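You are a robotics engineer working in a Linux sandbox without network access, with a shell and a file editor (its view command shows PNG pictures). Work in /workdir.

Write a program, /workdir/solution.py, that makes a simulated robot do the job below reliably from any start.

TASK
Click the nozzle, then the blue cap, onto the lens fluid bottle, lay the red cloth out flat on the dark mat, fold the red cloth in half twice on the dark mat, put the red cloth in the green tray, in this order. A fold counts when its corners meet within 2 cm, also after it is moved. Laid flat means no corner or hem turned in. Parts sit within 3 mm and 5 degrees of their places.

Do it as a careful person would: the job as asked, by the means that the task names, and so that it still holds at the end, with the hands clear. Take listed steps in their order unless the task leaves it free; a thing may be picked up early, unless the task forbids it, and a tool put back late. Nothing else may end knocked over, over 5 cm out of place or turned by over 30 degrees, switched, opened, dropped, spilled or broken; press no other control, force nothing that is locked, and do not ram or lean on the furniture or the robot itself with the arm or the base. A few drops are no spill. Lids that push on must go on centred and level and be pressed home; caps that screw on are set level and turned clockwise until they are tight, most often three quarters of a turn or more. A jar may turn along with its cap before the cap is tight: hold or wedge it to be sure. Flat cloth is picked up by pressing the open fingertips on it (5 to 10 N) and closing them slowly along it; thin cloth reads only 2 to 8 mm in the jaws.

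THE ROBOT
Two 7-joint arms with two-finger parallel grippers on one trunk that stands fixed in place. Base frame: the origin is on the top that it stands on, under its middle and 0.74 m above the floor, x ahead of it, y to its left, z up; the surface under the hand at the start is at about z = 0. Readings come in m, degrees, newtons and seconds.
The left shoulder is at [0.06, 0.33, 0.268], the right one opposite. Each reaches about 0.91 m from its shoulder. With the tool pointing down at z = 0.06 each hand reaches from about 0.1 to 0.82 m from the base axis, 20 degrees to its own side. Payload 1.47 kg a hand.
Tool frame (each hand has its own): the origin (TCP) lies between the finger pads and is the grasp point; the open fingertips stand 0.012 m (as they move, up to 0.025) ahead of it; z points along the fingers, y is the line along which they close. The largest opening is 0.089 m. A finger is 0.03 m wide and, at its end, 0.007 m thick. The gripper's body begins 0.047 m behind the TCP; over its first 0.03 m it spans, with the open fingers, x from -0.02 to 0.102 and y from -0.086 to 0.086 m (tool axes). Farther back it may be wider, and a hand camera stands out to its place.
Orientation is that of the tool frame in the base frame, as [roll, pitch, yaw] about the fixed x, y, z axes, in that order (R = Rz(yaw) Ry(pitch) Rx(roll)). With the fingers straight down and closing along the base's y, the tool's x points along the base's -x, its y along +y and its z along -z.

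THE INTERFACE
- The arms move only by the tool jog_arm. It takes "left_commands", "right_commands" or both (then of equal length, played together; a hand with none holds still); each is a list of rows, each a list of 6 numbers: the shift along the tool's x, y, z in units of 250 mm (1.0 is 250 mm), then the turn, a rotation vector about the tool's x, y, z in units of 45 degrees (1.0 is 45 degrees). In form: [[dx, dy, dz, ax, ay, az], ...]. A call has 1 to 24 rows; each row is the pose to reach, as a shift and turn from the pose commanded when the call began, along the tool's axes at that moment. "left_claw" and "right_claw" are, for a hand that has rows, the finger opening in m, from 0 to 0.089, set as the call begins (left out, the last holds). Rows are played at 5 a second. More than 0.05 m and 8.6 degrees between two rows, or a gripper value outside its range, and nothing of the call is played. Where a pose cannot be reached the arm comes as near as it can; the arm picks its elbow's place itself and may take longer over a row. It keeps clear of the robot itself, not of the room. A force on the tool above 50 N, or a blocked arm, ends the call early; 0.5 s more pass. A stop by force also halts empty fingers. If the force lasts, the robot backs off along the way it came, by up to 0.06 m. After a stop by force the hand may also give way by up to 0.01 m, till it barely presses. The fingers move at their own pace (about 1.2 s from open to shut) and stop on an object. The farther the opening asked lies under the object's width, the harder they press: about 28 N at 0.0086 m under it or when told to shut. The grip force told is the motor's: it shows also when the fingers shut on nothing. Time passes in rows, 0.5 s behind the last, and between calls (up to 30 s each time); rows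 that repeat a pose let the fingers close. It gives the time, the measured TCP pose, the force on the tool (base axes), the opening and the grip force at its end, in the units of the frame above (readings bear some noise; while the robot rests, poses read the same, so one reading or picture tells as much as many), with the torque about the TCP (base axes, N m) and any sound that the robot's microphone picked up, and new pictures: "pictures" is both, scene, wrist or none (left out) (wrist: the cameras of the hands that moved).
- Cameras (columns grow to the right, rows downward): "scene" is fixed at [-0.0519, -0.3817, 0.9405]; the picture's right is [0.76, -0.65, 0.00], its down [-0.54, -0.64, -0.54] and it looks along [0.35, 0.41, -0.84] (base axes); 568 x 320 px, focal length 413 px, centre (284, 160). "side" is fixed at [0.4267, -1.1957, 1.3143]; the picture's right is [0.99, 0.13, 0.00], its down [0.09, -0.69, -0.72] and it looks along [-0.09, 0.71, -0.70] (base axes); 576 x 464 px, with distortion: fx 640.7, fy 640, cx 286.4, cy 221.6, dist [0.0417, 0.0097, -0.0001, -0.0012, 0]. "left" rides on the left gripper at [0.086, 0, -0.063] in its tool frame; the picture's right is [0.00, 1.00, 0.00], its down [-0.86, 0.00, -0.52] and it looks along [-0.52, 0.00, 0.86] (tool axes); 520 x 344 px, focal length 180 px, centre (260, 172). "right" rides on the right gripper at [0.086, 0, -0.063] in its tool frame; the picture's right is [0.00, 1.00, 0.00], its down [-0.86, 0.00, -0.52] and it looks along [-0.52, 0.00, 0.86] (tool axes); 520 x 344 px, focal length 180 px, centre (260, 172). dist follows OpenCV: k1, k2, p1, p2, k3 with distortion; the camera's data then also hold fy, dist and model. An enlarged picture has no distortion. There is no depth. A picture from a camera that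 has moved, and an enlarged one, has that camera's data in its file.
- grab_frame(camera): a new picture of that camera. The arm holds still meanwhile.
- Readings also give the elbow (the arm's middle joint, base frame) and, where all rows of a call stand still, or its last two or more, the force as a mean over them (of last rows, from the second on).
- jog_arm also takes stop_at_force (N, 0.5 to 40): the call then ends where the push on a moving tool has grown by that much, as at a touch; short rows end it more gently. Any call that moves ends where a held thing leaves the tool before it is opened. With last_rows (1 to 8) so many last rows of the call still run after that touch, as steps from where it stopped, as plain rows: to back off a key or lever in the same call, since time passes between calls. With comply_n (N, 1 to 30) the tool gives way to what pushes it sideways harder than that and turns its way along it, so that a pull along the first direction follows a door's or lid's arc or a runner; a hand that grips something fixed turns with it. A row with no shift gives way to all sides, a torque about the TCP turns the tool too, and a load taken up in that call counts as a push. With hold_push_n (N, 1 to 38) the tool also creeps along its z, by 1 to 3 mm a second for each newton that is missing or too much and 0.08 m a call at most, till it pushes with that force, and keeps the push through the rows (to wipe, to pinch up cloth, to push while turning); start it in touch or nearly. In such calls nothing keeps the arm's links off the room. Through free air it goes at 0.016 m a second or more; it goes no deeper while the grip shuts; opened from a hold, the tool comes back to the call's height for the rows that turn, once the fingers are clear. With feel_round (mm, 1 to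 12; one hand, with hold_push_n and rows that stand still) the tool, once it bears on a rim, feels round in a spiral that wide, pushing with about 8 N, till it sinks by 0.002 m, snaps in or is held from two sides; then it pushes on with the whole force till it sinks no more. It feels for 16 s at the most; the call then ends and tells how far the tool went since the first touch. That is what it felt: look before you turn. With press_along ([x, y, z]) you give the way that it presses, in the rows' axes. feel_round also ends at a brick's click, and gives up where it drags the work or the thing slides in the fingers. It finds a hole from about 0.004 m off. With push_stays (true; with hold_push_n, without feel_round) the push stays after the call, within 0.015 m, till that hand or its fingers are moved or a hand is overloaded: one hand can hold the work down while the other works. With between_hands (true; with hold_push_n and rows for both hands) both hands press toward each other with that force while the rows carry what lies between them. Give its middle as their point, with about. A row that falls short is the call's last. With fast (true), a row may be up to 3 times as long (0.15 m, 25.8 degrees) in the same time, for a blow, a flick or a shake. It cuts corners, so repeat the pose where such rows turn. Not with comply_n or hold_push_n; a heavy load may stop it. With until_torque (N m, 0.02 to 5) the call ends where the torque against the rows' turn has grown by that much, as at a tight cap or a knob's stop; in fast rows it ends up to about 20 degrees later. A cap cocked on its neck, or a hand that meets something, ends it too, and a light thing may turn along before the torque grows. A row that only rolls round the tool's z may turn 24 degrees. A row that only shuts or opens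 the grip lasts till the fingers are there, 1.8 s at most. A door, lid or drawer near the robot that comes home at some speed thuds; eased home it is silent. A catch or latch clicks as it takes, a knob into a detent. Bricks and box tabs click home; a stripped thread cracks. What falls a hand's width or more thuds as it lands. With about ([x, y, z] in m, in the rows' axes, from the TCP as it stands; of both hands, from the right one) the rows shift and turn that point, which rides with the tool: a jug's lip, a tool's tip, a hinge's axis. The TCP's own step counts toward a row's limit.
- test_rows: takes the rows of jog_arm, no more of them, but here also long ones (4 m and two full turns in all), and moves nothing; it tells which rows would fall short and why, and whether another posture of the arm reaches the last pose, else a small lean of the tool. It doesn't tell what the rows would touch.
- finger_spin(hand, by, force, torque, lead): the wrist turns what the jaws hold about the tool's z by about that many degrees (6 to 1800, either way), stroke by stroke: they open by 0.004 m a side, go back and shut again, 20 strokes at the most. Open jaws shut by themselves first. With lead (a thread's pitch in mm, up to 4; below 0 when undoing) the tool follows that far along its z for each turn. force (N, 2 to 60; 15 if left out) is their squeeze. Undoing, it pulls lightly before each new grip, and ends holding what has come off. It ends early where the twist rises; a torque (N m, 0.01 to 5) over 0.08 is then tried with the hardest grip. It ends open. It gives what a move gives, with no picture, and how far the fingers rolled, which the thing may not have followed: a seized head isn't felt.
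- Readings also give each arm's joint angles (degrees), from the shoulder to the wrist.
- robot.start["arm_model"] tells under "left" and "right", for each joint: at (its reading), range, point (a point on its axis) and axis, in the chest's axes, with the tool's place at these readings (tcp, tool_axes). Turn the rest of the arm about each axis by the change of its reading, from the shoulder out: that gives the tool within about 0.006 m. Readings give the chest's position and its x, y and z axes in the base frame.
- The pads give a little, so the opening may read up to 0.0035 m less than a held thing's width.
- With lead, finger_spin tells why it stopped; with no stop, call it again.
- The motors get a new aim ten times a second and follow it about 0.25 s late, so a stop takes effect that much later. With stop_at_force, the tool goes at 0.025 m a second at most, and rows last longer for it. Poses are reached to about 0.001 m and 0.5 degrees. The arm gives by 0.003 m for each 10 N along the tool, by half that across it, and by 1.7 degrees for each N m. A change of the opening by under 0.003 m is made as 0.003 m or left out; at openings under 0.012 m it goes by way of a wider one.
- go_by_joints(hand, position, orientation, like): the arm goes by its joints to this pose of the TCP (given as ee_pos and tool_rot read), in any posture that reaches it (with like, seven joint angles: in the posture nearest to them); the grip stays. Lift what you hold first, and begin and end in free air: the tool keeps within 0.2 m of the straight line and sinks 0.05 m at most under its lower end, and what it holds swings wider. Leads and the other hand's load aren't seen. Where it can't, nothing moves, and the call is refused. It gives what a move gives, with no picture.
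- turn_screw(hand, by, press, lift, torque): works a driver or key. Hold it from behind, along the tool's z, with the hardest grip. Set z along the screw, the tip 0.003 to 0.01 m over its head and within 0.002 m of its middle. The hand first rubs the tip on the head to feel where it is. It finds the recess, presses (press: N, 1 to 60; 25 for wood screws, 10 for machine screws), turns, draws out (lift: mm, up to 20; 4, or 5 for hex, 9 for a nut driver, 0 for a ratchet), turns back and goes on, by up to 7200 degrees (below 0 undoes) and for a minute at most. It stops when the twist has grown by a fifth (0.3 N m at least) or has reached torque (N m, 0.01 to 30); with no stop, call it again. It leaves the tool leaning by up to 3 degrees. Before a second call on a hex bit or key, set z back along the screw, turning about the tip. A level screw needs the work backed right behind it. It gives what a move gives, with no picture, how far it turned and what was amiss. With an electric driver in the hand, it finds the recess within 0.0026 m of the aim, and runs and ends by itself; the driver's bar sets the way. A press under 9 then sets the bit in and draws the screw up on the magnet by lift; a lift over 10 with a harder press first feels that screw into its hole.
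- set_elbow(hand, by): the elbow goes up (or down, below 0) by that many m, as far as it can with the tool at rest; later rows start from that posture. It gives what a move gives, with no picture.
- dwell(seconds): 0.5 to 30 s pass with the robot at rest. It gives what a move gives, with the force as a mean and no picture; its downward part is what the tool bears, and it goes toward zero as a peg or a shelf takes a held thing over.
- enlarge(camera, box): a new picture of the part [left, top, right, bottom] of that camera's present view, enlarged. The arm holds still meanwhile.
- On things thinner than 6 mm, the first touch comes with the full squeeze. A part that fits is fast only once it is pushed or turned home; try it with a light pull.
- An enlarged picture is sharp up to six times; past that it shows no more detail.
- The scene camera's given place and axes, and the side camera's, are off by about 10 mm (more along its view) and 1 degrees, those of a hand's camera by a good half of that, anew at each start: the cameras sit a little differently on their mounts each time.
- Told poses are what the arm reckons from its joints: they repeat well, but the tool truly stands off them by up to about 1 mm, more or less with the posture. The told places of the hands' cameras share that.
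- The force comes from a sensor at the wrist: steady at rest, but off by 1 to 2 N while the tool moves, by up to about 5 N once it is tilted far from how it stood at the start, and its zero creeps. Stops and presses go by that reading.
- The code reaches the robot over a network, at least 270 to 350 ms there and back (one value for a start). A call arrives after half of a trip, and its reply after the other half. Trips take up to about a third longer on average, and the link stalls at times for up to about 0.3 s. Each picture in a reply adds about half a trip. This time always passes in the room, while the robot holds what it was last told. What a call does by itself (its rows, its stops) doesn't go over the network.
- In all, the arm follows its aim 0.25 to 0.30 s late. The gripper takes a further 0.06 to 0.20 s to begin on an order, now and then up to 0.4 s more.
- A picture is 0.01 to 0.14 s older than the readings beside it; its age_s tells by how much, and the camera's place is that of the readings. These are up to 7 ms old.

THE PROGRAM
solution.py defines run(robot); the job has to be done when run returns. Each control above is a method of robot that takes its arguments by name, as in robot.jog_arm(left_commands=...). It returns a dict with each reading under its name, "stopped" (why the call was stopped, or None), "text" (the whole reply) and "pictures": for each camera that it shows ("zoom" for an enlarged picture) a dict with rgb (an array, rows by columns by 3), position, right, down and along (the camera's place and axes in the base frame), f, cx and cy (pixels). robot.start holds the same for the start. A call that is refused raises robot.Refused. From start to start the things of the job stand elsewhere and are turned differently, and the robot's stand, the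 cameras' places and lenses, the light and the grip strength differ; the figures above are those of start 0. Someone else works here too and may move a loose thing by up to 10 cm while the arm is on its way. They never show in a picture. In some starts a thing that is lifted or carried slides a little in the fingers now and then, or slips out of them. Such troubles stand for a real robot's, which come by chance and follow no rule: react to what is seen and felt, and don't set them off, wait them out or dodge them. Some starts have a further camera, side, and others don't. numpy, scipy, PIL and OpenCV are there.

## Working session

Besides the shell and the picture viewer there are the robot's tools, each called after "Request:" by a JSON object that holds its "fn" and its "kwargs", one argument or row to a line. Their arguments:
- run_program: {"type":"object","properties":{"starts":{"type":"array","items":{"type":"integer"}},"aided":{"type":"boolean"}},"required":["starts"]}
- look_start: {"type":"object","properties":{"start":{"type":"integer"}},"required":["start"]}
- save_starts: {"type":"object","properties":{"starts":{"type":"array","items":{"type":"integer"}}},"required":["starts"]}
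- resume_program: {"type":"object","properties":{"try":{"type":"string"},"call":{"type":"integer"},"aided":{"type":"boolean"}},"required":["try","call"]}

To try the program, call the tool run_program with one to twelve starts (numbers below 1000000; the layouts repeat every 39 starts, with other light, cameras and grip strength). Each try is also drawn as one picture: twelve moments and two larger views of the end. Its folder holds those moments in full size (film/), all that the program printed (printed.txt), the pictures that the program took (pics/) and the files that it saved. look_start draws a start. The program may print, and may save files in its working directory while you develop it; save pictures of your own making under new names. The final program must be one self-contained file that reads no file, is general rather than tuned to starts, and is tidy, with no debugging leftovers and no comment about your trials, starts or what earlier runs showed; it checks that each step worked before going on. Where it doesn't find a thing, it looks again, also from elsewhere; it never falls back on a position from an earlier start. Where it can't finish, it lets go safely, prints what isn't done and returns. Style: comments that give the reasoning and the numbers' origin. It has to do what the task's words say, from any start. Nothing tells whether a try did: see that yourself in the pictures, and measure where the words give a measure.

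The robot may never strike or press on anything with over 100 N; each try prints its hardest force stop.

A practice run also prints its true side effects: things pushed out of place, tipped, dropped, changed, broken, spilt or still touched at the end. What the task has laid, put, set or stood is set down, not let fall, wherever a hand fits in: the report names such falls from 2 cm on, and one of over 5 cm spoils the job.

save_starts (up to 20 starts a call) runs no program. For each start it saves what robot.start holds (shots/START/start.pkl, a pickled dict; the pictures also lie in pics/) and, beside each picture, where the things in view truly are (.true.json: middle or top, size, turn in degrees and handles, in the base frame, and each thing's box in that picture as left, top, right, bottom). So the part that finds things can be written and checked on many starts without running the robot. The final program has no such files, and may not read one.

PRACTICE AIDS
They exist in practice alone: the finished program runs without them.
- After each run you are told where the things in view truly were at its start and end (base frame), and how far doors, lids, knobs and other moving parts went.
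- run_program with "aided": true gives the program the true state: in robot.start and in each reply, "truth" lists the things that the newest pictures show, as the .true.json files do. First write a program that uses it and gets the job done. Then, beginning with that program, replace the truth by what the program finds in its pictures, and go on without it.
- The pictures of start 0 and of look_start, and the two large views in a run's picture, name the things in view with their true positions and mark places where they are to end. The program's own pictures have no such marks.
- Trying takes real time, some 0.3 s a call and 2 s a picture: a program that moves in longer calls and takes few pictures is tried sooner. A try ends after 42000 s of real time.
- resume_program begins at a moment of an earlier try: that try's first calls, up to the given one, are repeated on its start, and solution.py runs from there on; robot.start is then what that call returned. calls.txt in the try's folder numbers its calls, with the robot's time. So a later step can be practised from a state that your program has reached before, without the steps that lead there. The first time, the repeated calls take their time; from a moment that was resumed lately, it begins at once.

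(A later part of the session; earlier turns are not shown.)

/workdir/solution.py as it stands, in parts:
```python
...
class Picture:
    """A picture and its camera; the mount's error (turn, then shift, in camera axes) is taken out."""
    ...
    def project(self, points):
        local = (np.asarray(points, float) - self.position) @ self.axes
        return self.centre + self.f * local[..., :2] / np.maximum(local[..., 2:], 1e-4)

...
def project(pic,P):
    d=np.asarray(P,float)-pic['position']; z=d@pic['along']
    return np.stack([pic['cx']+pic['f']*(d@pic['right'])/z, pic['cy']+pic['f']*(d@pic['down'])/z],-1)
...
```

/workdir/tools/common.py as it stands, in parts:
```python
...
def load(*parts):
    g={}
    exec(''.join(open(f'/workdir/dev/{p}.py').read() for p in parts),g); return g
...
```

```bash
cd /workdir && for s in 1 8 10 15 20 27 13 17; do echo "== $s"; grep -E '^(OFF|PICK|FOLD|PACKET|CARRY|PINCH|STAGE)' runs/037_start$s/log.txt | awk '/STAGE flat/{f=1} f' | sed -e 's/np.float64//g' -e 's/array//g' | cut -c1-170 | head -32; done
```

```text
== 1
STAGE flat 6
FOLD1 125 [0.4553 0.2013] 89
OFF before 1 e [139, -145, 146, -148] u [151, 141, -144, -147]
PINCH [('left', 0.0019, 27.9), ('right', 0.0019, 27.7)]
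OFF hung 1 e [20, -11, -1, -4] u [145, 141, -149, -150] z [39, 37, 32, 34] top 0.18 spread 31
OFF laid 1 e [-116, -121, -129, -131] u [154, 146, -145, -148] z [1, 2, 1, 2] top 0.024 spread 9
OFF released 1 e [-109, -113, -121, -124] u [154, 147, -144, -147] z [1, 3, 1, 2] top 0.015 spread 8
STAGE fold1
PICK tilt 42
PACKET cost 23 25 [0.4066 0.104 ] turn -6 tilt 42
FOLD2 room 0.012 lean [([-7., -4.]), ([2., 1.])] ridge 33 width 0.145
OFF before 2 e [147, 149, -144, -152] u [-68, -71, -70, -67]
PICK grip2 (0.069, 0.038)
PINCH [('left', 0.0029, 27.9), ('right', 0.0031, 10.0)]
OFF tent 2 e [81, 81, -87, -98] u [-77, -78, -68, -65] z [1, 2, 2, 1] top 0.089 spread 180
OFF hung 2 e [-10, -4, -16, -9] u [-69, -73, -67, -52] z [48, 47, 52, 32] top 0.194 spread 26
OFF laid 2 e [-130, -125, -135, -152] u [-70, -74, -66, -60] z [2, 2, 4, 1] top 0.037 spread 30
OFF released 2 e [-124, -118, -128, -145] u [-69, -74, -66, -60] z [2, 2, 4, 1] top 0.018 spread 30
STAGE fold2 spread 30
PICK how So
CARRY So 0.085 room 0.066
OFF c0 2 e [-444, -438, -448, -465] u [156, 151, 159, 165] z [2, 2, 4, 1] top 0.018 spread 30
PINCH [('right', 0.0043, 5.8)]
OFF c1 2 e [-119, -114, -117, -143] u [-56, -60, -57, -48] z [1, 1, 2, 1] top 0.05 spread 32
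OFF c2 2 e [-73, -63, -84, -111] u [-86, -82, -86, -87] z [1, 1, 1, 1] top 0.05 spread 49
OFF c3 2 e [-80, -72, -89, -116] u [-92, -91, -90, -89] z [1, 1, 2, 1] top 0.037 spread 44
STAGE So True spread 44
PICK how So
CARRY So None room 0.024
OFF c0 2 e [-247, -239, -254, -279] u [222, 220, 227, 238] z [1, 1, 2, 1] top 0.037 spread 44
PINCH [('right', 0.0089, 26.9)]
OFF c1 2 e [-125, -117, -123, -152] u [-52, -56, -47, -34] z [1, 1, 2, 1] top 0.06 spread 41
== 8
STAGE flat 6
FOLD1 125 [0.4647 0.1913] 88
OFF before 1 e [145, -148, 145, -143] u [150, 145, -140, -150]
PINCH [('left', 0.002, 27.7), ('right', 0.0016, 24.8)]
OFF hung 1 e [17, -4, 21, 5] u [149, 143, -132, -151] z [36, 33, 42, 41] top 0.18 spread 24
OFF laid 1 e [-116, -126, -103, -111] u [153, 137, -132, -159] z [1, 3, 1, 1] top 0.025 spread 28
OFF released 1 e [-112, -122, -91, -97] u [150, 135, -131, -158] z [1, 3, 1, 1] top 0.016 spread 28
STAGE fold1
PICK tilt 42
PACKET cost 19 25 [0.426 0.144] turn -0 tilt 42
FOLD2 room 0.006 lean [([-6., -5.]), ([2., 1.])] ridge 38 width 0.146
OFF before 2 e [127, 153, -140, -155] u [-59, -67, -76, -66]
PICK grip2 (0.069, 0.038)
PINCH [('left', 0.0036, 9.9), ('right', 0.0032, 11.6)]
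OFF tent 2 e [70, 87, -88, -110] u [-61, -76, -69, -57] z [1, 1, 2, 1] top 0.088 spread 198
OFF hung 2 e [-16, 1, -20, -14] u [-55, -69, -69, -44] z [56, 46, 52, 19] top 0.194 spread 42
OFF laid 2 e [-121, -119, -134, -162] u [-55, -78, -69, -46] z [4, 1, 4, 1] top 0.037 spread 53
OFF released 2 e [-114, -112, -127, -155] u [-55, -78, -69, -46] z [4, 1, 4, 1] top 0.029 spread 53
STAGE fold2 spread 53
PICK how So
CARRY So 0.085 room 0.068
OFF c0 2 e [-464, -462, -477, -505] u [201, 178, 187, 208] z [4, 1, 4, 1] top 0.029 spread 53
PINCH [('right', 0.004, 9.9)]
OFF c1 2 e [-126, -121, -119, -164] u [-36, -57, -52, -20] z [10, 1, 2, 1] top 0.05 spread 57
OFF c2 2 e [-118, -110, -104, -154] u [-58, -76, -71, -56] z [10, 1, 2, 1] top 0.05 spread 52
OFF c3 2 e [-127, -118, -114, -160] u [-60, -73, -73, -50] z [11, 1, 2, 1] top 0.031 spread 51
STAGE So True spread 51
PICK how Sc
CARRY Sc None room 0.023
OFF c0 2 e [-370, -363, -358, -403] u [202, 188, 187, 213] z [11, 1, 2, 1] top 0.031 spread 51
PINCH [('right', 0.0036, 27.6)]
OFF c1 2 e [-113, -105, -87, -149] u [-73, -85, -83, -65] z [11, 1, 1, 1] top 0.064 spread 65
== 10
STAGE flat 4
FOLD1 125 [0.4343 0.2014] 88
OFF before 1 e [144, -146, 140, -144] u [148, 146, -136, -138]
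PINCH [('left', 0.0019, 28.0), ('right', 0.0019, 28.2)]
OFF hung 1 e [-3, -13, 18, -6] u [143, 145, -135, -140] z [35, 36, 39, 35] top 0.18 spread 25
OFF laid 1 e [-125, -127, -122, -130] u [145, 144, -146, -144] z [3, 12, 1, 4] top 0.024 spread 9
OFF released 1 e [-118, -120, -115, -123] u [144, 144, -146, -144] z [3, 12, 1, 4] top 0.014 spread 9
STAGE fold1
PICK tilt 42
PACKET cost 29 25 [0.4055 0.1341] turn -1 tilt 42
FOLD2 room 0.015 lean [([-7., -4.]), ([2., 1.])] ridge 33 width 0.148
OFF before 2 e [147, 145, -144, -143] u [-60, -68, -75, -73]
PICK grip2 (0.074, 0.043)
PINCH [('left', 0.0027, 27.8), ('right', 0.0034, 28.3)]
OFF tent 2 e [88, 86, -88, -89] u [-69, -74, -74, -74] z [1, 3, 14, 3] top 0.084 spread 178
OFF hung 2 e [-18, -1, -34, -24] u [-67, -69, -71, -71] z [48, 47, 48, 45] top 0.189 spread 33
OFF laid 2 e [-135, -129, -137, -140] u [-67, -73, -71, -72] z [3, 1, 13, 4] top 0.034 spread 15
OFF released 2 e [-129, -122, -130, -133] u [-67, -73, -72, -72] z [3, 1, 13, 4] top 0.014 spread 15
STAGE fold2 spread 15
PICK how So
CARRY So 0.085 room 0.050
OFF c0 2 e [-478, -471, -480, -482] u [166, 160, 161, 161] z [3, 1, 13, 4] top 0.014 spread 15
PINCH [('right', 0.0061, 10.6)]
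OFF c1 2 e [-124, -116, -121, -125] u [-48, -53, -55, -53] z [2, 1, 8, 3] top 0.049 spread 9
OFF c2 2 e [-113, -106, -112, -112] u [-69, -72, -70, -73] z [2, 1, 9, 4] top 0.044 spread 10
OFF c3 2 e [-121, -115, -122, -122] u [-70, -73, -71, -74] z [2, 1, 10, 4] top 0.027 spread 11
STAGE So True spread 11
PICK how V
CARRY V None room 0.004
OFF c0 2 e [-362, -356, -363, -363] u [190, 186, 189, 186] z [2, 1, 10, 4] top 0.027 spread 11
PINCH [('right', 0.0106, 16.4)]
OFF c1 2 e [-124, -120, -123, -126] u [-64, -70, -64, -68] z [5, 1, 12, 7] top 0.048 spread 13
== 15
STAGE flat 4
FOLD1 125 [0.4747 0.201 ] 86
OFF before 1 e [141, -145, 145, -145] u [144, 149, -142, -140]
PINCH [('left', 0.002, 27.6), ('right', 0.002, 27.9)]
OFF hung 1 e [-10, -17, 3, 0] u [136, 142, -150, -149] z [37, 33, 33, 34] top 0.178 spread 10
OFF laid 1 e [-122, -131, -126, -130] u [140, 144, -153, -151] z [1, 2, 2, 2] top 0.023 spread 10
OFF released 1 e [-115, -124, -120, -123] u [140, 144, -152, -151] z [1, 2, 2, 2] top 0.012 spread 10
STAGE fold1
PICK tilt 25
PACKET cost 32 40 [0.3019 0.0139] turn 4 tilt 25
FOLD2 room 0.008 lean [([-6., -5.]), ([2., 1.])] ridge 36 width 0.149
OFF before 2 e [145, 144, -151, -146] u [-68, -71, -68, -59]
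PICK grip2 (0.074, 0.043)
PINCH [('left', 0.0027, 27.7), ('right', 0.0032, 12.5)]
OFF tent 2 e [99, 92, -86, -85] u [-64, -69, -73, -64] z [1, 2, 2, 1] top 0.09 spread 185
OFF hung 2 e [7, 13, -18, -16] u [-62, -70, -72, -62] z [33, 51, 49, 49] top 0.194 spread 32
OFF laid 2 e [-139, -113, -129, -126] u [-60, -73, -71, -62] z [1, 1, 4, 2] top 0.041 spread 30
OFF released 2 e [-133, -106, -122, -120] u [-59, -73, -70, -62] z [1, 1, 4, 2] top 0.021 spread 31
STAGE fold2 spread 31
PICK how So
CARRY So None room 0.032
OFF c0 2 e [-387, -360, -376, -373] u [104, 90, 93, 102] z [1, 1, 4, 2] top 0.021 spread 31
PINCH [('right', 0.0036, 27.5)]
OFF c1 2 e [-143, -117, -117, -122] u [-42, -52, -52, -44] z [1, 1, 2, 2] top 0.053 spread 27
OFF c2 2 e [-129, -119, -108, -108] u [-65, 11, -67, -64] z [5, 5, 5, 5] top 0.047 spread 78
OFF c3 2 e [-131, -112, -117, -115] u [-63, 14, -65, -63] z [5, 5, 5, 5] top 0.032 spread 80
STAGE So True spread 80
== 20
STAGE flat 7
FOLD1 125 [0.4332 0.2216] 87
OFF before 1 e [139, -143, 147, -148] u [146, 151, -145, -142]
PINCH [('left', 0.0019, 28.0), ('right', 0.0019, 27.5)]
OFF hung 1 e [1, 0, 13, -1] u [142, 150, -144, -145] z [38, 34, 31, 31] top 0.18 spread 14
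OFF laid 1 e [-112, -124, -128, -134] u [147, 151, -145, -144] z [1, 1, 1, 2] top 0.023 spread 12
OFF released 1 e [-107, -119, -121, -127] u [147, 150, -145, -144] z [1, 1, 1, 1] top 0.014 spread 13
STAGE fold1
PICK tilt 25
PACKET cost 18 25 [0.4045 0.1043] turn -1 tilt 25
FOLD2 room 0.014 lean [([-7., -5.]), ([2., 1.])] ridge 34 width 0.149
OFF before 2 e [147, 147, -147, -144] u [-70, -76, -71, -59]
PICK grip2 (0.074, 0.043)
PINCH [('left', 0.0103, 27.7), ('right', 0.0031, 7.3)]
STAGE fold2 none
STAGE fold1
PICK tilt 42
PACKET cost 23 25 [0.4045 0.1643] turn -6 tilt 42
FOLD2 room 0.014 lean [([-7., -5.]), ([2., 1.])] ridge 35 width 0.151
OFF before 2 e [131, 122, -131, -134] u [-82, -88, -65, -73]
PICK grip2 (0.069, 0.038)
PINCH [('left', 0.0029, 27.8), ('right', 0.0031, 8.7)]
OFF tent 2 e [81, 67, -65, -66] u [-87, -92, -66, -73] z [1, 1, 1, 2] top 0.1 spread 148
OFF hung 2 e [-20, 28, -24, -24] u [-82, -82, -63, -71] z [50, 73, 72, 71] top 0.204 spread 55
OFF laid 2 e [-135, -105, -115, -119] u [-81, -93, -65, -69] z [1, 1, 3, 4] top 0.044 spread 32
OFF released 2 e [-128, -98, -108, -112] u [-81, -93, -65, -69] z [1, 1, 3, 4] top 0.016 spread 32
STAGE fold2 spread 32
PICK how Sc
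CARRY Sc 0.085 room 0.066
OFF c0 2 e [-487, -459, -466, -471] u [211, 196, 225, 222] z [1, 1, 3, 4] top 0.016 spread 32
PINCH [('right', 0.0053, 18.3)]
OFF c1 2 e [-125, -95, -112, -114] u [-80, -85, -60, -64] z [1, 1, 3, 4] top 0.051 spread 31
== 27
STAGE flat 6
FOLD1 125 [0.4744 0.2228] 178
OFF before 1 e [140, -142, 150, -146] u [155, 151, -136, -139]
PINCH [('left', 0.002, 28.1), ('right', 0.002, 28.4)]
OFF hung 1 e [6, -3, 10, 11] u [170, 141, -119, -150] z [52, 33, 16, 46] top 0.179 spread 43
OFF laid 1 e [-109, -130, -144, -116] u [168, 141, -123, -153] z [1, 3, 2, 1] top 0.028 spread 41
OFF released 1 e [-102, -116, -138, -110] u [168, 143, -122, -150] z [1, 3, 3, 1] top 0.028 spread 40
STAGE fold1
PICK tilt 42
PACKET cost 20 30 [0.3812 0.1385] turn -4 tilt 42
FOLD2 room 0.014 lean [([-10.,  -6.]), ([3., 2.])] ridge 32 width 0.136
OFF before 2 e [132, 159, -134, -159] u [-75, -46, -65, -52]
PICK grip2 (0.069, 0.038)
PINCH [('left', 0.0036, 4.9), ('right', 0.0032, 10.7)]
OFF tent 2 e [79, 104, -67, -100] u [-71, -42, -72, -61] z [3, 1, 2, 1] top 0.089 spread 204
OFF hung 2 e [10, 12, -9, -3] u [-56, -38, -67, -54] z [53, 35, 71, 32] top 0.195 spread 51
OFF laid 2 e [-127, -141, -114, -147] u [-61, -38, -70, -57] z [1, 1, 3, 1] top 0.038 spread 41
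OFF released 2 e [-120, -134, -108, -140] u [-61, -38, -71, -57] z [1, 1, 3, 1] top 0.028 spread 42
STAGE fold2 spread 42
PICK how Sc
CARRY Sc 0.085 room 0.058
OFF c0 2 e [-467, -482, -454, -488] u [170, 193, 161, 173] z [1, 1, 3, 1] top 0.028 spread 42
PINCH [('right', 0.004, 28.1)]
OFF c1 2 e [-97, -116, -70, -119] u [-94, -74, -103, -96] z [1, 1, 1, 1] top 0.052 spread 54
OFF c2 2 e [-122, -133, -98, -147] u [-69, -50, -84, -67] z [1, 1, 1, 1] top 0.05 spread 52
OFF c3 2 e [-123, -133, -101, -148] u [-75, -55, -92, -73] z [1, 1, 1, 1] top 0.03 spread 51
STAGE Sc True spread 51
PICK how So
CARRY So None room 0.020
OFF c0 2 e [-396, -407, -371, -421] u [150, 169, 136, 150] z [1, 1, 1, 1] top 0.03 spread 51
PINCH [('right', 0.0036, 27.7)]
OFF c1 2 e [-109, -116, -64, -134] u [-65, -48, -75, -68] z [1, 1, 1, 1] top 0.05 spread 70
== 13
STAGE flat 5
FOLD1 125 [0.4744 0.2409] 91
OFF before 1 e [145, -141, 144, -141] u [144, 147, -150, -146]
PINCH [('left', 0.002, 27.5), ('right', 0.002, 28.1)]
OFF hung 1 e [-3, -2, 12, -3] u [144, 139, -144, -153] z [35, 32, 15, 49] top 0.179 spread 38
OFF laid 1 e [-121, -131, -142, -115] u [148, 141, -145, -154] z [1, 3, 1, 1] top 0.024 spread 29
OFF released 1 e [-114, -124, -135, -108] u [148, 141, -145, -154] z [1, 3, 1, 1] top 0.018 spread 29
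STAGE fold1
PICK tilt 42
PACKET cost 24 25 [0.4057 0.2236] turn -0 tilt 42
FOLD2 room 0.009 lean [([-7., -5.]), ([2., 1.])] ridge 35 width 0.146
OFF before 2 e [143, 152, -143, -150] u [-79, -51, -70, -60]
PICK grip2 (0.074, 0.043)
PINCH [('left', 0.0096, 27.5), ('right', 0.01, 27.6)]
STAGE fold2 none
STAGE fold1
PINCH [('left', 0.002, 27.8), ('right', 0.002, 28.5)]
PINCH [('left', 0.002, 27.7), ('right', 0.002, 28.3)]
PINCH [('left', 0.002, 28.1), ('right', 0.002, 27.6)]
PINCH [('left', 0.002, 28.2), ('right', 0.002, 27.7)]
== 17
STAGE flat 9
FOLD1 125 [0.4724 0.2236] 178
OFF before 1 e [143, -149, 145, -148] u [144, 141, -150, -145]
PINCH [('left', 0.002, 23.4), ('right', 0.0106, 27.5)]
OFF hung 1 e [3, 0, 8, -21] u [140, 147, -151, -133] z [37, 35, 45, 35] top 0.181 spread 35
OFF laid 1 e [-116, -129, -112, -134] u [142, 149, -151, -138] z [1, 2, 1, 4] top 0.024 spread 25
OFF released 1 e [-108, -117, -105, -127] u [143, 150, -149, -135] z [1, 2, 1, 4] top 0.015 spread 26
STAGE fold1
PICK tilt 42
PACKET cost 19 25 [0.4036 0.1663] turn -4 tilt 42
FOLD2 room 0.011 lean [([-7., -5.]), ([2., 1.])] ridge 35 width 0.148
OFF before 2 e [154, 140, -145, -138] u [-58, -80, -68, -59]
PICK grip2 (0.069, 0.038)
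PINCH [('left', 0.0026, 16.7), ('right', 0.0109, 26.4)]
STAGE fold2 none
STAGE fold1
```

```bash
cd /workdir && for s in 1 5 6 8 10 13 15 17 20 27 31; do echo "$s: $(ls runs/037_start$s | grep '^v_' | tr '\n' ' ' | sed 's/.jpg//g; s/v_//g')"; done; cat tools/seq.py; cat tools/sheet.py
```

```text
1: 01flat 02flat 03flat 04flat 05flat 06flat 07strip 08packet 09moved 10tray 
5: 01flat 02flat 03flat 04flat 05flat 06flat 07flat 08flat 09flat 10flat 11flat 
6: 01flat 02flat 03flat 04flat 05flat 06flat 07flat 08flat 09flat 10flat 11flat 
8: 01flat 02flat 03flat 04flat 05flat 06flat 07strip 08packet 09moved 10tray 
10: 01flat 02flat 03flat 04flat 05strip 06packet 07moved 08tray 
13: 01flat 02flat 03flat 04flat 05flat 06strip 07strip 08flat 09flat 10flat 11flat 12flat 13flat 14flat 15flat 16flat 17flat 18flat 
15: 01flat 02flat 03flat 04flat 05strip 06packet 07tray 
17: 01flat 02flat 03flat 04flat 05flat 06flat 07flat 08flat 09flat 10strip 11strip 
20: 01flat 02flat 03flat 04flat 05flat 06flat 07flat 08strip 09strip 10packet 11moved 12tray 
27: 01flat 02flat 03flat 04flat 05flat 06flat 07strip 08packet 09moved 10tray 
31: 01flat 02flat 03flat 04flat 05flat 06flat 07flat 08flat 09flat 10flat 11flat 
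import sys,glob,cv2,os,numpy as np
# seq.py run pattern width cols [starts]: wrapped rows per start
w=int(sys.argv[3]); cols=int(sys.argv[4]); only=sys.argv[5].split(',') if len(sys.argv)>5 else None; rows=[]
for d in sorted(glob.glob(f'/workdir/runs/{sys.argv[1]}*'),key=lambda d:(len(d),d)):
    s=d.split('start')[-1]
    if only and s not in only: continue
    r=[]
    for f in sorted(sum((glob.glob(d+'/'+p) for p in sys.argv[2].split(',')),[]),key=lambda f:(os.path.basename(f)[2:4],os.path.getmtime(f)))[:int(os.environ.get('N',99))]:
        im=cv2.imread(f); im=cv2.resize(im,(w,w*im.shape[0]//im.shape[1]),interpolation=cv2.INTER_AREA)
        cv2.putText(im,s+' '+os.path.basename(f)[2:-4],(4,14),0,0.42,(0,255,255),1); r.append(im)
    for i in range(0,len(r),cols):
        q=r[i:i+cols]; h=max(x.shape[0] for x in q); rows.append(np.hstack([np.pad(x,((0,h-x.shape[0]),(0,0),(0,0))) for x in q]))
W=max(r.shape[1] for r in rows)
cv2.imwrite('/workdir/views/s.png',np.vstack([np.pad(r,((0,0),(0,W-r.shape[1]),(0,0))) for r in rows]))
import sys,cv2,numpy as np,glob,os
def sheet(files,out,cols=3,w=520):
    ims=[]
    for f in files:
        im=cv2.imread(f) if isinstance(f,str) else f
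        im=cv2.resize(im,(w,int(w*im.shape[0]/im.shape[1])),interpolation=cv2.INTER_AREA)
        if isinstance(f,str): cv2.putText(im,os.path.basename(f)[:-4],(4,14),0,0.45,(0,255,255),1)
        ims.append(im)
    rows=[]
    for i in range(0,len(ims),cols):
        r=ims[i:i+cols]; h=max(x.shape[0] for x in r)
        r=[np.pad(x,((0,h-x.shape[0]),(0,0),(0,0))) for x in r]
        while len(r)<cols: r.append(np.zeros_like(r[0]))
        rows.append(np.hstack(r))
    cv2.imwrite(out,np.vstack(rows))
if __name__=='__main__':
    cols=int(sys.argv[1]); w=int(sys.argv[2])
    sheet(sys.argv[3:],'/workdir/views/s.png',cols,w)
```

```bash
cd /workdir && R=runs/037_start; python3 tools/sheet.py 4 400 ${R}13/v_05flat.jpg ${R}13/v_06strip.jpg ${R}27/v_06flat.jpg ${R}27/v_07strip.jpg ${R}8/v_06flat.jpg ${R}8/v_07strip.jpg ${R}17/v_09flat.jpg ${R}17/v_10strip.jpg ${R}10/v_04flat.jpg ${R}10/v_05strip.jpg ${R}15/v_04flat.jpg ${R}15/v_05strip.jpg
```

```text
(no output)
```

View /workdir/views/s.png

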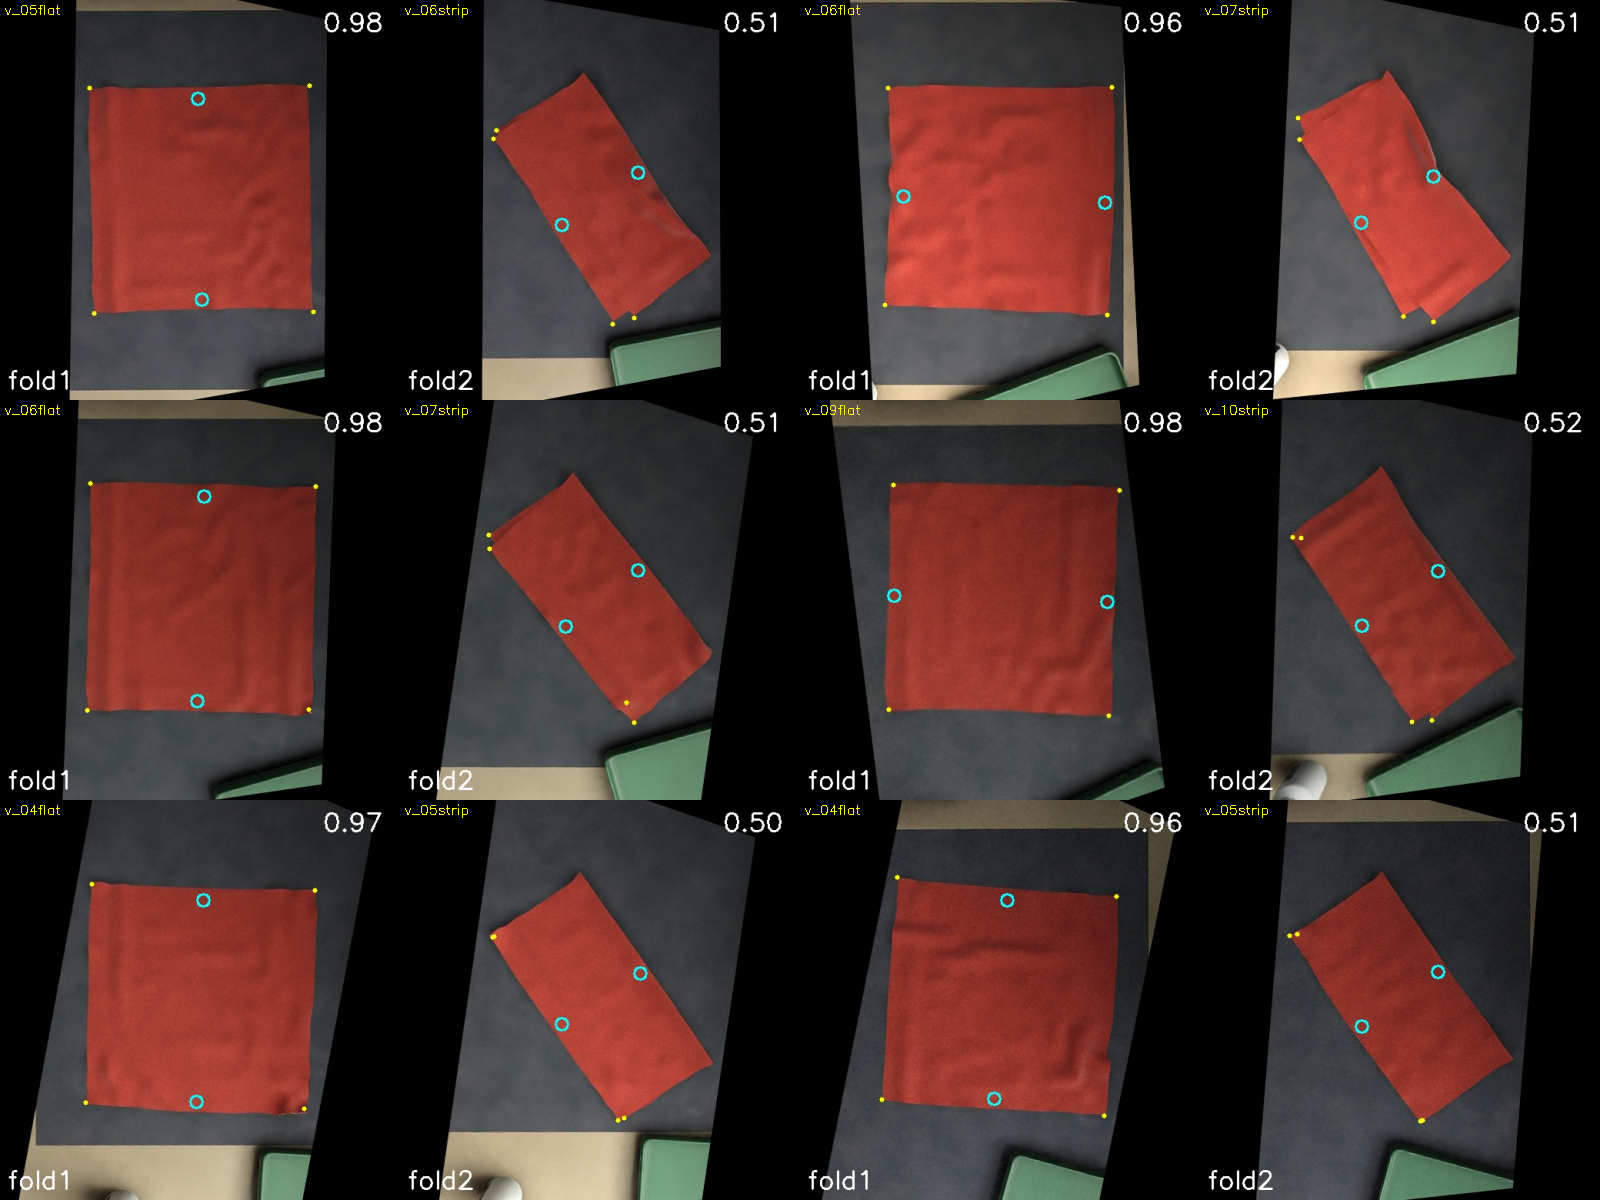

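```bash
cd /workdir && cat > tools/mesh.py <<'E'
import sys,glob,os,pickle
os.chdir('/tmp'); g={}; exec(open('/workdir/solution.py').read(),g); globals().update(g)
ims=[]; acc=np.zeros((2,600))
N=600
def rect(d):
    p=Picture(d['pic'],d['mount']); C=np.array(d['truth']['own_corners']); s=np.linspace(0,1,N)
    P=(C[0]*(1-s)[:,None,None]*(1-s)[None,:,None]+C[1]*s[:,None,None]*(1-s)[None,:,None]+C[2]*s[:,None,None]*s[None,:,None]+C[3]*(1-s)[:,None,None]*s[None,:,None]); P[...,2]=0.002
    uv=p.project(P.reshape(-1,3)).reshape(N,N,2).astype(np.float32)
    return cv2.remap(p.rgb,uv[...,0]-.5,uv[...,1]-.5,cv2.INTER_CUBIC)[...,0].astype(float)
n=0
for f in sorted(glob.glob('/workdir/runs/03[347]*/data.pkl')):
    for d in pickle.load(open(f,'rb')):
        if d['tag']=='flat' and d['truth']['lies_open']>=0.95:
            L=np.log(rect(d)+5); G=cv2.GaussianBlur(L,(0,0),3.5); n+=1
            acc[0]+=np.abs(np.gradient(np.gradient(G,axis=0),axis=0))[:,40:-40].mean(1); acc[1]+=np.abs(np.gradient(np.gradient(G,axis=1),axis=1))[40:-40].mean(0)
            if 'start15/' in f or 'start13/' in f or 'start8/' in f: ims.append(np.clip(128+900*(cv2.GaussianBlur(L,(0,0),2)-cv2.GaussianBlur(L,(0,0),40)),0,255).astype(np.uint8))
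print(n)
for a in acc:
    a=a[30:-30]; a=a-ndimage.gaussian_filter1d(a,40); x=(np.arange(len(a))+30)/(N-1)
    print([(k,round(float(abs((a*np.exp(2j*np.pi*k*x)).sum())/n*1e4),1)) for k in range(8,34)])
cv2.imwrite('/workdir/views/s.png',np.hstack(ims[-2:]))
E
python3 tools/mesh.py
```

```text
89
[(8, 12.2), (9, 19.5), (10, 3.1), (11, 4.7), (12, 8.1), (13, 4.2), (14, 2.1), (15, 8.3), (16, 4.4), (17, 6.5), (18, 5.7), (19, 6.2), (20, 15.3), (21, 8.0), (22, 6.2), (23, 1.3), (24, 2.3), (25, 3.2), (26, 6.7), (27, 4.3), (28, 5.7), (29, 2.5), (30, 2.4), (31, 4.4), (32, 4.2), (33, 3.3)]
[(8, 8.2), (9, 14.8), (10, 11.5), (11, 6.7), (12, 6.3), (13, 8.1), (14, 7.6), (15, 6.8), (16, 11.1), (17, 8.3), (18, 0.7), (19, 5.4), (20, 6.8), (21, 6.9), (22, 9.3), (23, 2.1), (24, 2.9), (25, 4.0), (26, 1.6), (27, 4.2), (28, 4.1), (29, 3.2), (30, 3.1), (31, 4.0), (32, 1.7), (33, 1.4)]
```

View /workdir/views/s.png

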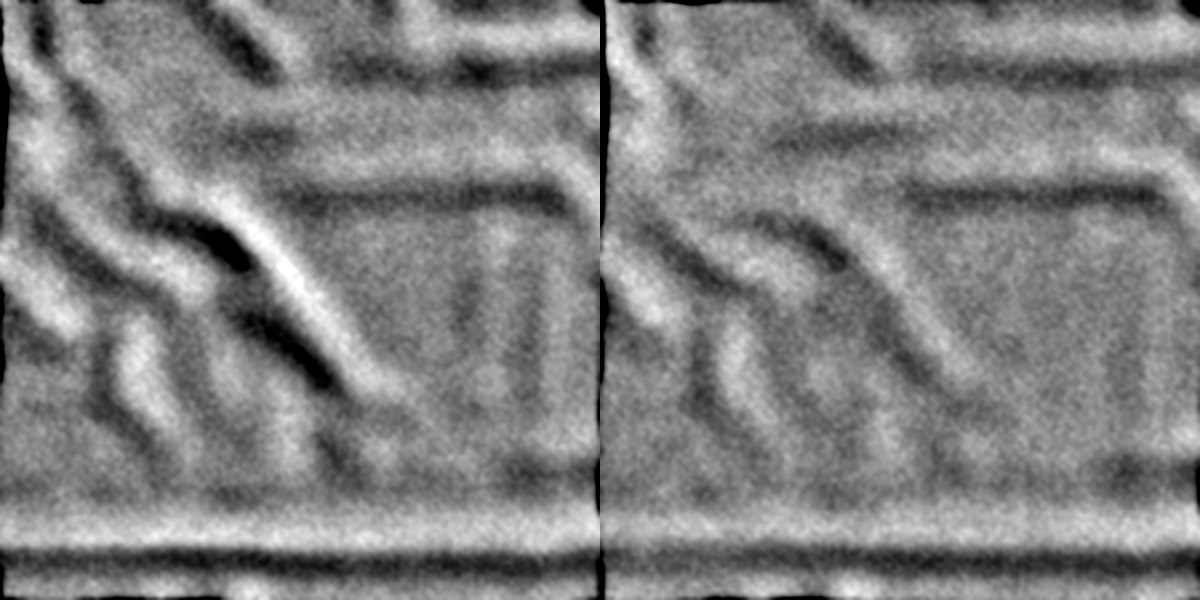

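```bash
cd /workdir && for s in 13 8 10; do echo "== $s"; awk '/^FOLD1/{f=1} f&&n<14{print; n++}' runs/037_start$s/log.txt | sed -E 's/ J\[[^]]*\]//g; s/real[0-9]+ //; s/jog_arm //' | cut -c1-260; done
```

```text
== 13
FOLD1 125 [0.4744 0.2409] 91
OFF before 1 e [145, -141, 144, -141] u [144, 147, -150, -146]
  #226 go_by_joints t359.5 {'hand': 'left'} | l n0 [0.3382, 0.367, 0.2001] F[-0.4, -0.4, 0.3] w0.0888 g0.1 
  #227 go_by_joints t362.3 {'hand': 'right'} | r n0 [0.3447, 0.0964, 0.2005] F[0.1, 0.2, -0.4] w0.0884 g0.0 
  #228 t364.9 {'left_claw': 0.05, 'right_claw': 0.05} | l n5 [0.3391, 0.3613, 0.0503] F[-0.2, -0.1, 0.0] w0.05 g0.1 | r n5 [0.3427, 0.102, 0.0496] F[0.2, 0.0, -0.2] w0.0504 g0.0 
  #229 t367.2 {'stop_at_force': 3} | l n9 [0.34, 0.3616, 0.0245] F[-0.5, -0.3, 1.8] w0.05 g0.5 stopped in row 7 (left hand): the force on the tool changed by as much as was asked; the commanded pose now lies on the row's line, as far along as the tool got
  #230 t369.4 {'stop_at_force': 3} | r n9 [0.3424, 0.1025, 0.0258] F[0.3, -0.2, 0.5] w0.0504 g0.2 stopped in row 7 (right hand): the force on the tool changed by as much as was asked; the commanded pose now lies on the row's line, as far along as the tool got
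  #231 t370.8 {'hold_push_n': 6} | l n3 [0.3406, 0.3616, 0.0243] F[-1.7, -0.9, 7.0] w0.0504 g1.1 | r n3 [0.343, 0.103, 0.025] F[-0.1, -1.3, 6.3] w0.0508 g1.4 
  #232 t376.9 {'hold_push_n': 6, 'left_claw': 0.0055, 'right_claw': 0.0055} | l n2 [0.3409, 0.3619, 0.0263] F[-0.9, -0.5, 6.9] w0.0052 g0.2 | r n2 [0.3426, 0.104, 0.0274] F[0.0, 0.6, 6.0] w0.0044 g0.1 
  #233 t378.3 {'left_claw': 0.0, 'right_claw': 0.0} | l n1 [0.3407, 0.3619, 0.0262] F[-0.3, -0.4, 4.1] w0.002 g27.8 | r n1 [0.3426, 0.1035, 0.0272] F[-0.2, 0.6, 4.7] w0.002 g27.8 
  #234 t379.6 {} | l n2 [0.3395, 0.3613, 0.0434] F[-0.1, -0.3, 0.1] w0.002 g27.5 | r n2 [0.3421, 0.1025, 0.044] F[0.0, 0.4, 0.0] w0.002 g28.1 
PINCH [('left', 0.002, 27.5), ('right', 0.002, 28.1)]
  #235 t381.2 {} | l n4 [0.3387, 0.362, 0.1007] F[-0.1, -0.3, 0.5] w0.002 g27.8 | r n4 [0.3439, 0.1012, 0.0997] F[0.0, 0.1, -0.3] w0.002 g28.3 
  #236 t386.5 {} | l n22 [0.2072, 0.2135, 0.1893] F[0.0, -0.5, 0.1] w0.002 g27.4 | r n22 [0.3578, -0.0029, 0.1895] F[0.3, 0.1, -0.2] w0.002 g27.7 
== 8
FOLD1 125 [0.4647 0.1913] 88
OFF before 1 e [145, -148, 145, -143] u [150, 145, -140, -150]
  #402 go_by_joints t602.5 {'hand': 'left'} | l n0 [0.4014, 0.3304, 0.2] F[0.2, 0.0, 0.3] w0.0884 g0.1 
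  #403 go_by_joints t606.0 {'hand': 'right'} | r n0 [0.3932, 0.0603, 0.2003] F[0.4, 0.3, -0.6] w0.0888 g0.1 
  #404 t607.9 {'left_claw': 0.05, 'right_claw': 0.05} | l n5 [0.4008, 0.3268, 0.0501] F[0.3, 0.3, 0.3] w0.0496 g0.1 | r n5 [0.3923, 0.0627, 0.0495] F[0.4, 0.2, -0.5] w0.05 g0.1 
  #405 t610.2 {'stop_at_force': 3} | l n9 [0.401, 0.3269, 0.0242] F[0.5, -0.1, 1.7] w0.0496 g0.4 stopped in row 7 (left hand): the force on the tool changed by as much as was asked; the commanded pose now lies on the row's line, as far along as the tool got
  #406 t612.5 {'stop_at_force': 3} | r n10 [0.3917, 0.0629, 0.0245] F[0.7, 0.0, 0.9] w0.05 g0.5 stopped in row 8 (right hand): the force on the tool changed by as much as was asked; the commanded pose now lies on the row's line, as far along as the tool got
  #407 t614.0 {'hold_push_n': 6} | l n3 [0.402, 0.327, 0.0239] F[-1.3, 0.2, 7.5] w0.05 g0.8 | r n3 [0.3928, 0.0641, 0.0243] F[-0.4, -1.1, 6.8] w0.0504 g1.3 
  #408 t616.7 {'hold_push_n': 6, 'left_claw': 0.0055, 'right_claw': 0.0055} | l n2 [0.4021, 0.3271, 0.026] F[-0.9, -0.1, 8.2] w0.0052 g0.9 | r n2 [0.393, 0.0647, 0.0266] F[-0.1, 0.6, 6.1] w0.0084 g6.8 
  #409 t622.5 {'left_claw': 0.0, 'right_claw': 0.0} | l n1 [0.4027, 0.3274, 0.0261] F[0.2, -0.1, 6.2] w0.002 g27.5 | r n1 [0.393, 0.0647, 0.0266] F[-0.3, 0.6, 6.2] w0.0084 g6.8 
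  #410 t624.6 {} | l n3 [0.4005, 0.3272, 0.0431] F[0.2, 0.2, 0.1] w0.002 g27.7 | r n3 [0.3923, 0.0632, 0.042] F[0.4, 0.1, -0.6] w0.0016 g24.8 
PINCH [('left', 0.002, 27.7), ('right', 0.0016, 24.8)]
  #411 t626.2 {} | l n4 [0.401, 0.3271, 0.1008] F[0.5, 0.0, 0.1] w0.002 g27.6 | r n4 [0.3926, 0.0619, 0.1003] F[0.3, 0.2, -0.6] w0.0016 g25.0 
  #412 t632.0 {} | l n24 [0.1951, 0.1661, 0.1903] F[0.7, -0.2, 0.2] w0.002 g27.8 | r n24 [0.3482, -0.0533, 0.1905] F[0.2, 0.5, -0.5] w0.0016 g24.8 
== 10
FOLD1 125 [0.4343 0.2014] 88
OFF before 1 e [144, -146, 140, -144] u [148, 146, -136, -138]
  #320 go_by_joints t479.2 {'hand': 'left'} | l n0 [0.3496, 0.3037, 0.1993] F[-0.1, 0.1, 0.3] w0.0889 g0.0 
  #321 go_by_joints t482.9 {'hand': 'right'} | r n0 [0.3403, 0.0343, 0.2003] F[-0.7, -0.6, 0.2] w0.0889 g0.1 
  #322 t484.8 {'left_claw': 0.05, 'right_claw': 0.05} | l n5 [0.3484, 0.3, 0.0506] F[-0.2, 0.2, 0.3] w0.0502 g0.0 | r n5 [0.3402, 0.0371, 0.0498] F[-0.6, -0.7, 0.3] w0.0502 g0.0 
  #323 t487.3 {'stop_at_force': 3} | l n10 [0.3498, 0.3002, 0.024] F[0.0, 0.1, 2.0] w0.0502 g0.3 stopped in row 8 (left hand): the force on the tool changed by as much as was asked; the commanded pose now lies on the row's line, as far along as the tool got
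  #324 t489.7 {'stop_at_force': 3} | r n10 [0.3399, 0.0374, 0.0244] F[-0.7, -0.6, 0.9] w0.0502 g0.1 stopped in row 8 (right hand): the force on the tool changed by as much as was asked; the commanded pose now lies on the row's line, as far along as the tool go
  #325 t491.2 {'hold_push_n': 6} | l n3 [0.3502, 0.3002, 0.0239] F[-1.5, 0.4, 6.6] w0.0505 g1.4 | r n3 [0.3406, 0.0381, 0.0239] F[-1.8, -1.0, 6.0] w0.0505 g1.0 
  #326 t494.1 {'hold_push_n': 6, 'left_claw': 0.0055, 'right_claw': 0.0055} | l n2 [0.3509, 0.3002, 0.0261] F[-0.5, 0.0, 5.2] w0.0053 g0.4 | r n2 [0.3411, 0.0387, 0.0263] F[-0.8, -0.7, 6.6] w0.0049 g0.0 
  #327 t495.9 {'left_claw': 0.0, 'right_claw': 0.0} | l n1 [0.3513, 0.3003, 0.0258] F[-0.7, 0.2, 6.8] w0.0019 g28.2 | r n1 [0.3409, 0.0387, 0.0261] F[-1.0, -0.4, 6.6] w0.0019 g27.6 
  #328 t497.2 {} | l n2 [0.3495, 0.3003, 0.0433] F[-0.1, 0.2, 0.2] w0.0019 g28.0 | r n2 [0.3401, 0.0373, 0.0421] F[-0.9, -0.8, 0.1] w0.0019 g28.2 
PINCH [('left', 0.0019, 28.0), ('right', 0.0019, 28.2)]
  #329 t498.9 {} | l n4 [0.3495, 0.3002, 0.1003] F[-0.2, 0.3, 0.1] w0.0019 g28.1 | r n4 [0.3398, 0.037, 0.1002] F[-0.7, -0.6, 0.0] w0.0019 g27.6 
  #330 t504.2 {} | l n22 [0.1654, 0.1756, 0.1903] F[-0.3, 0.0, 0.4] w0.0019 g28.0 | r n22 [0.3177, -0.0423, 0.19] F[-0.8, -0.6, 0.1] w0.0019 g27.6 
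```

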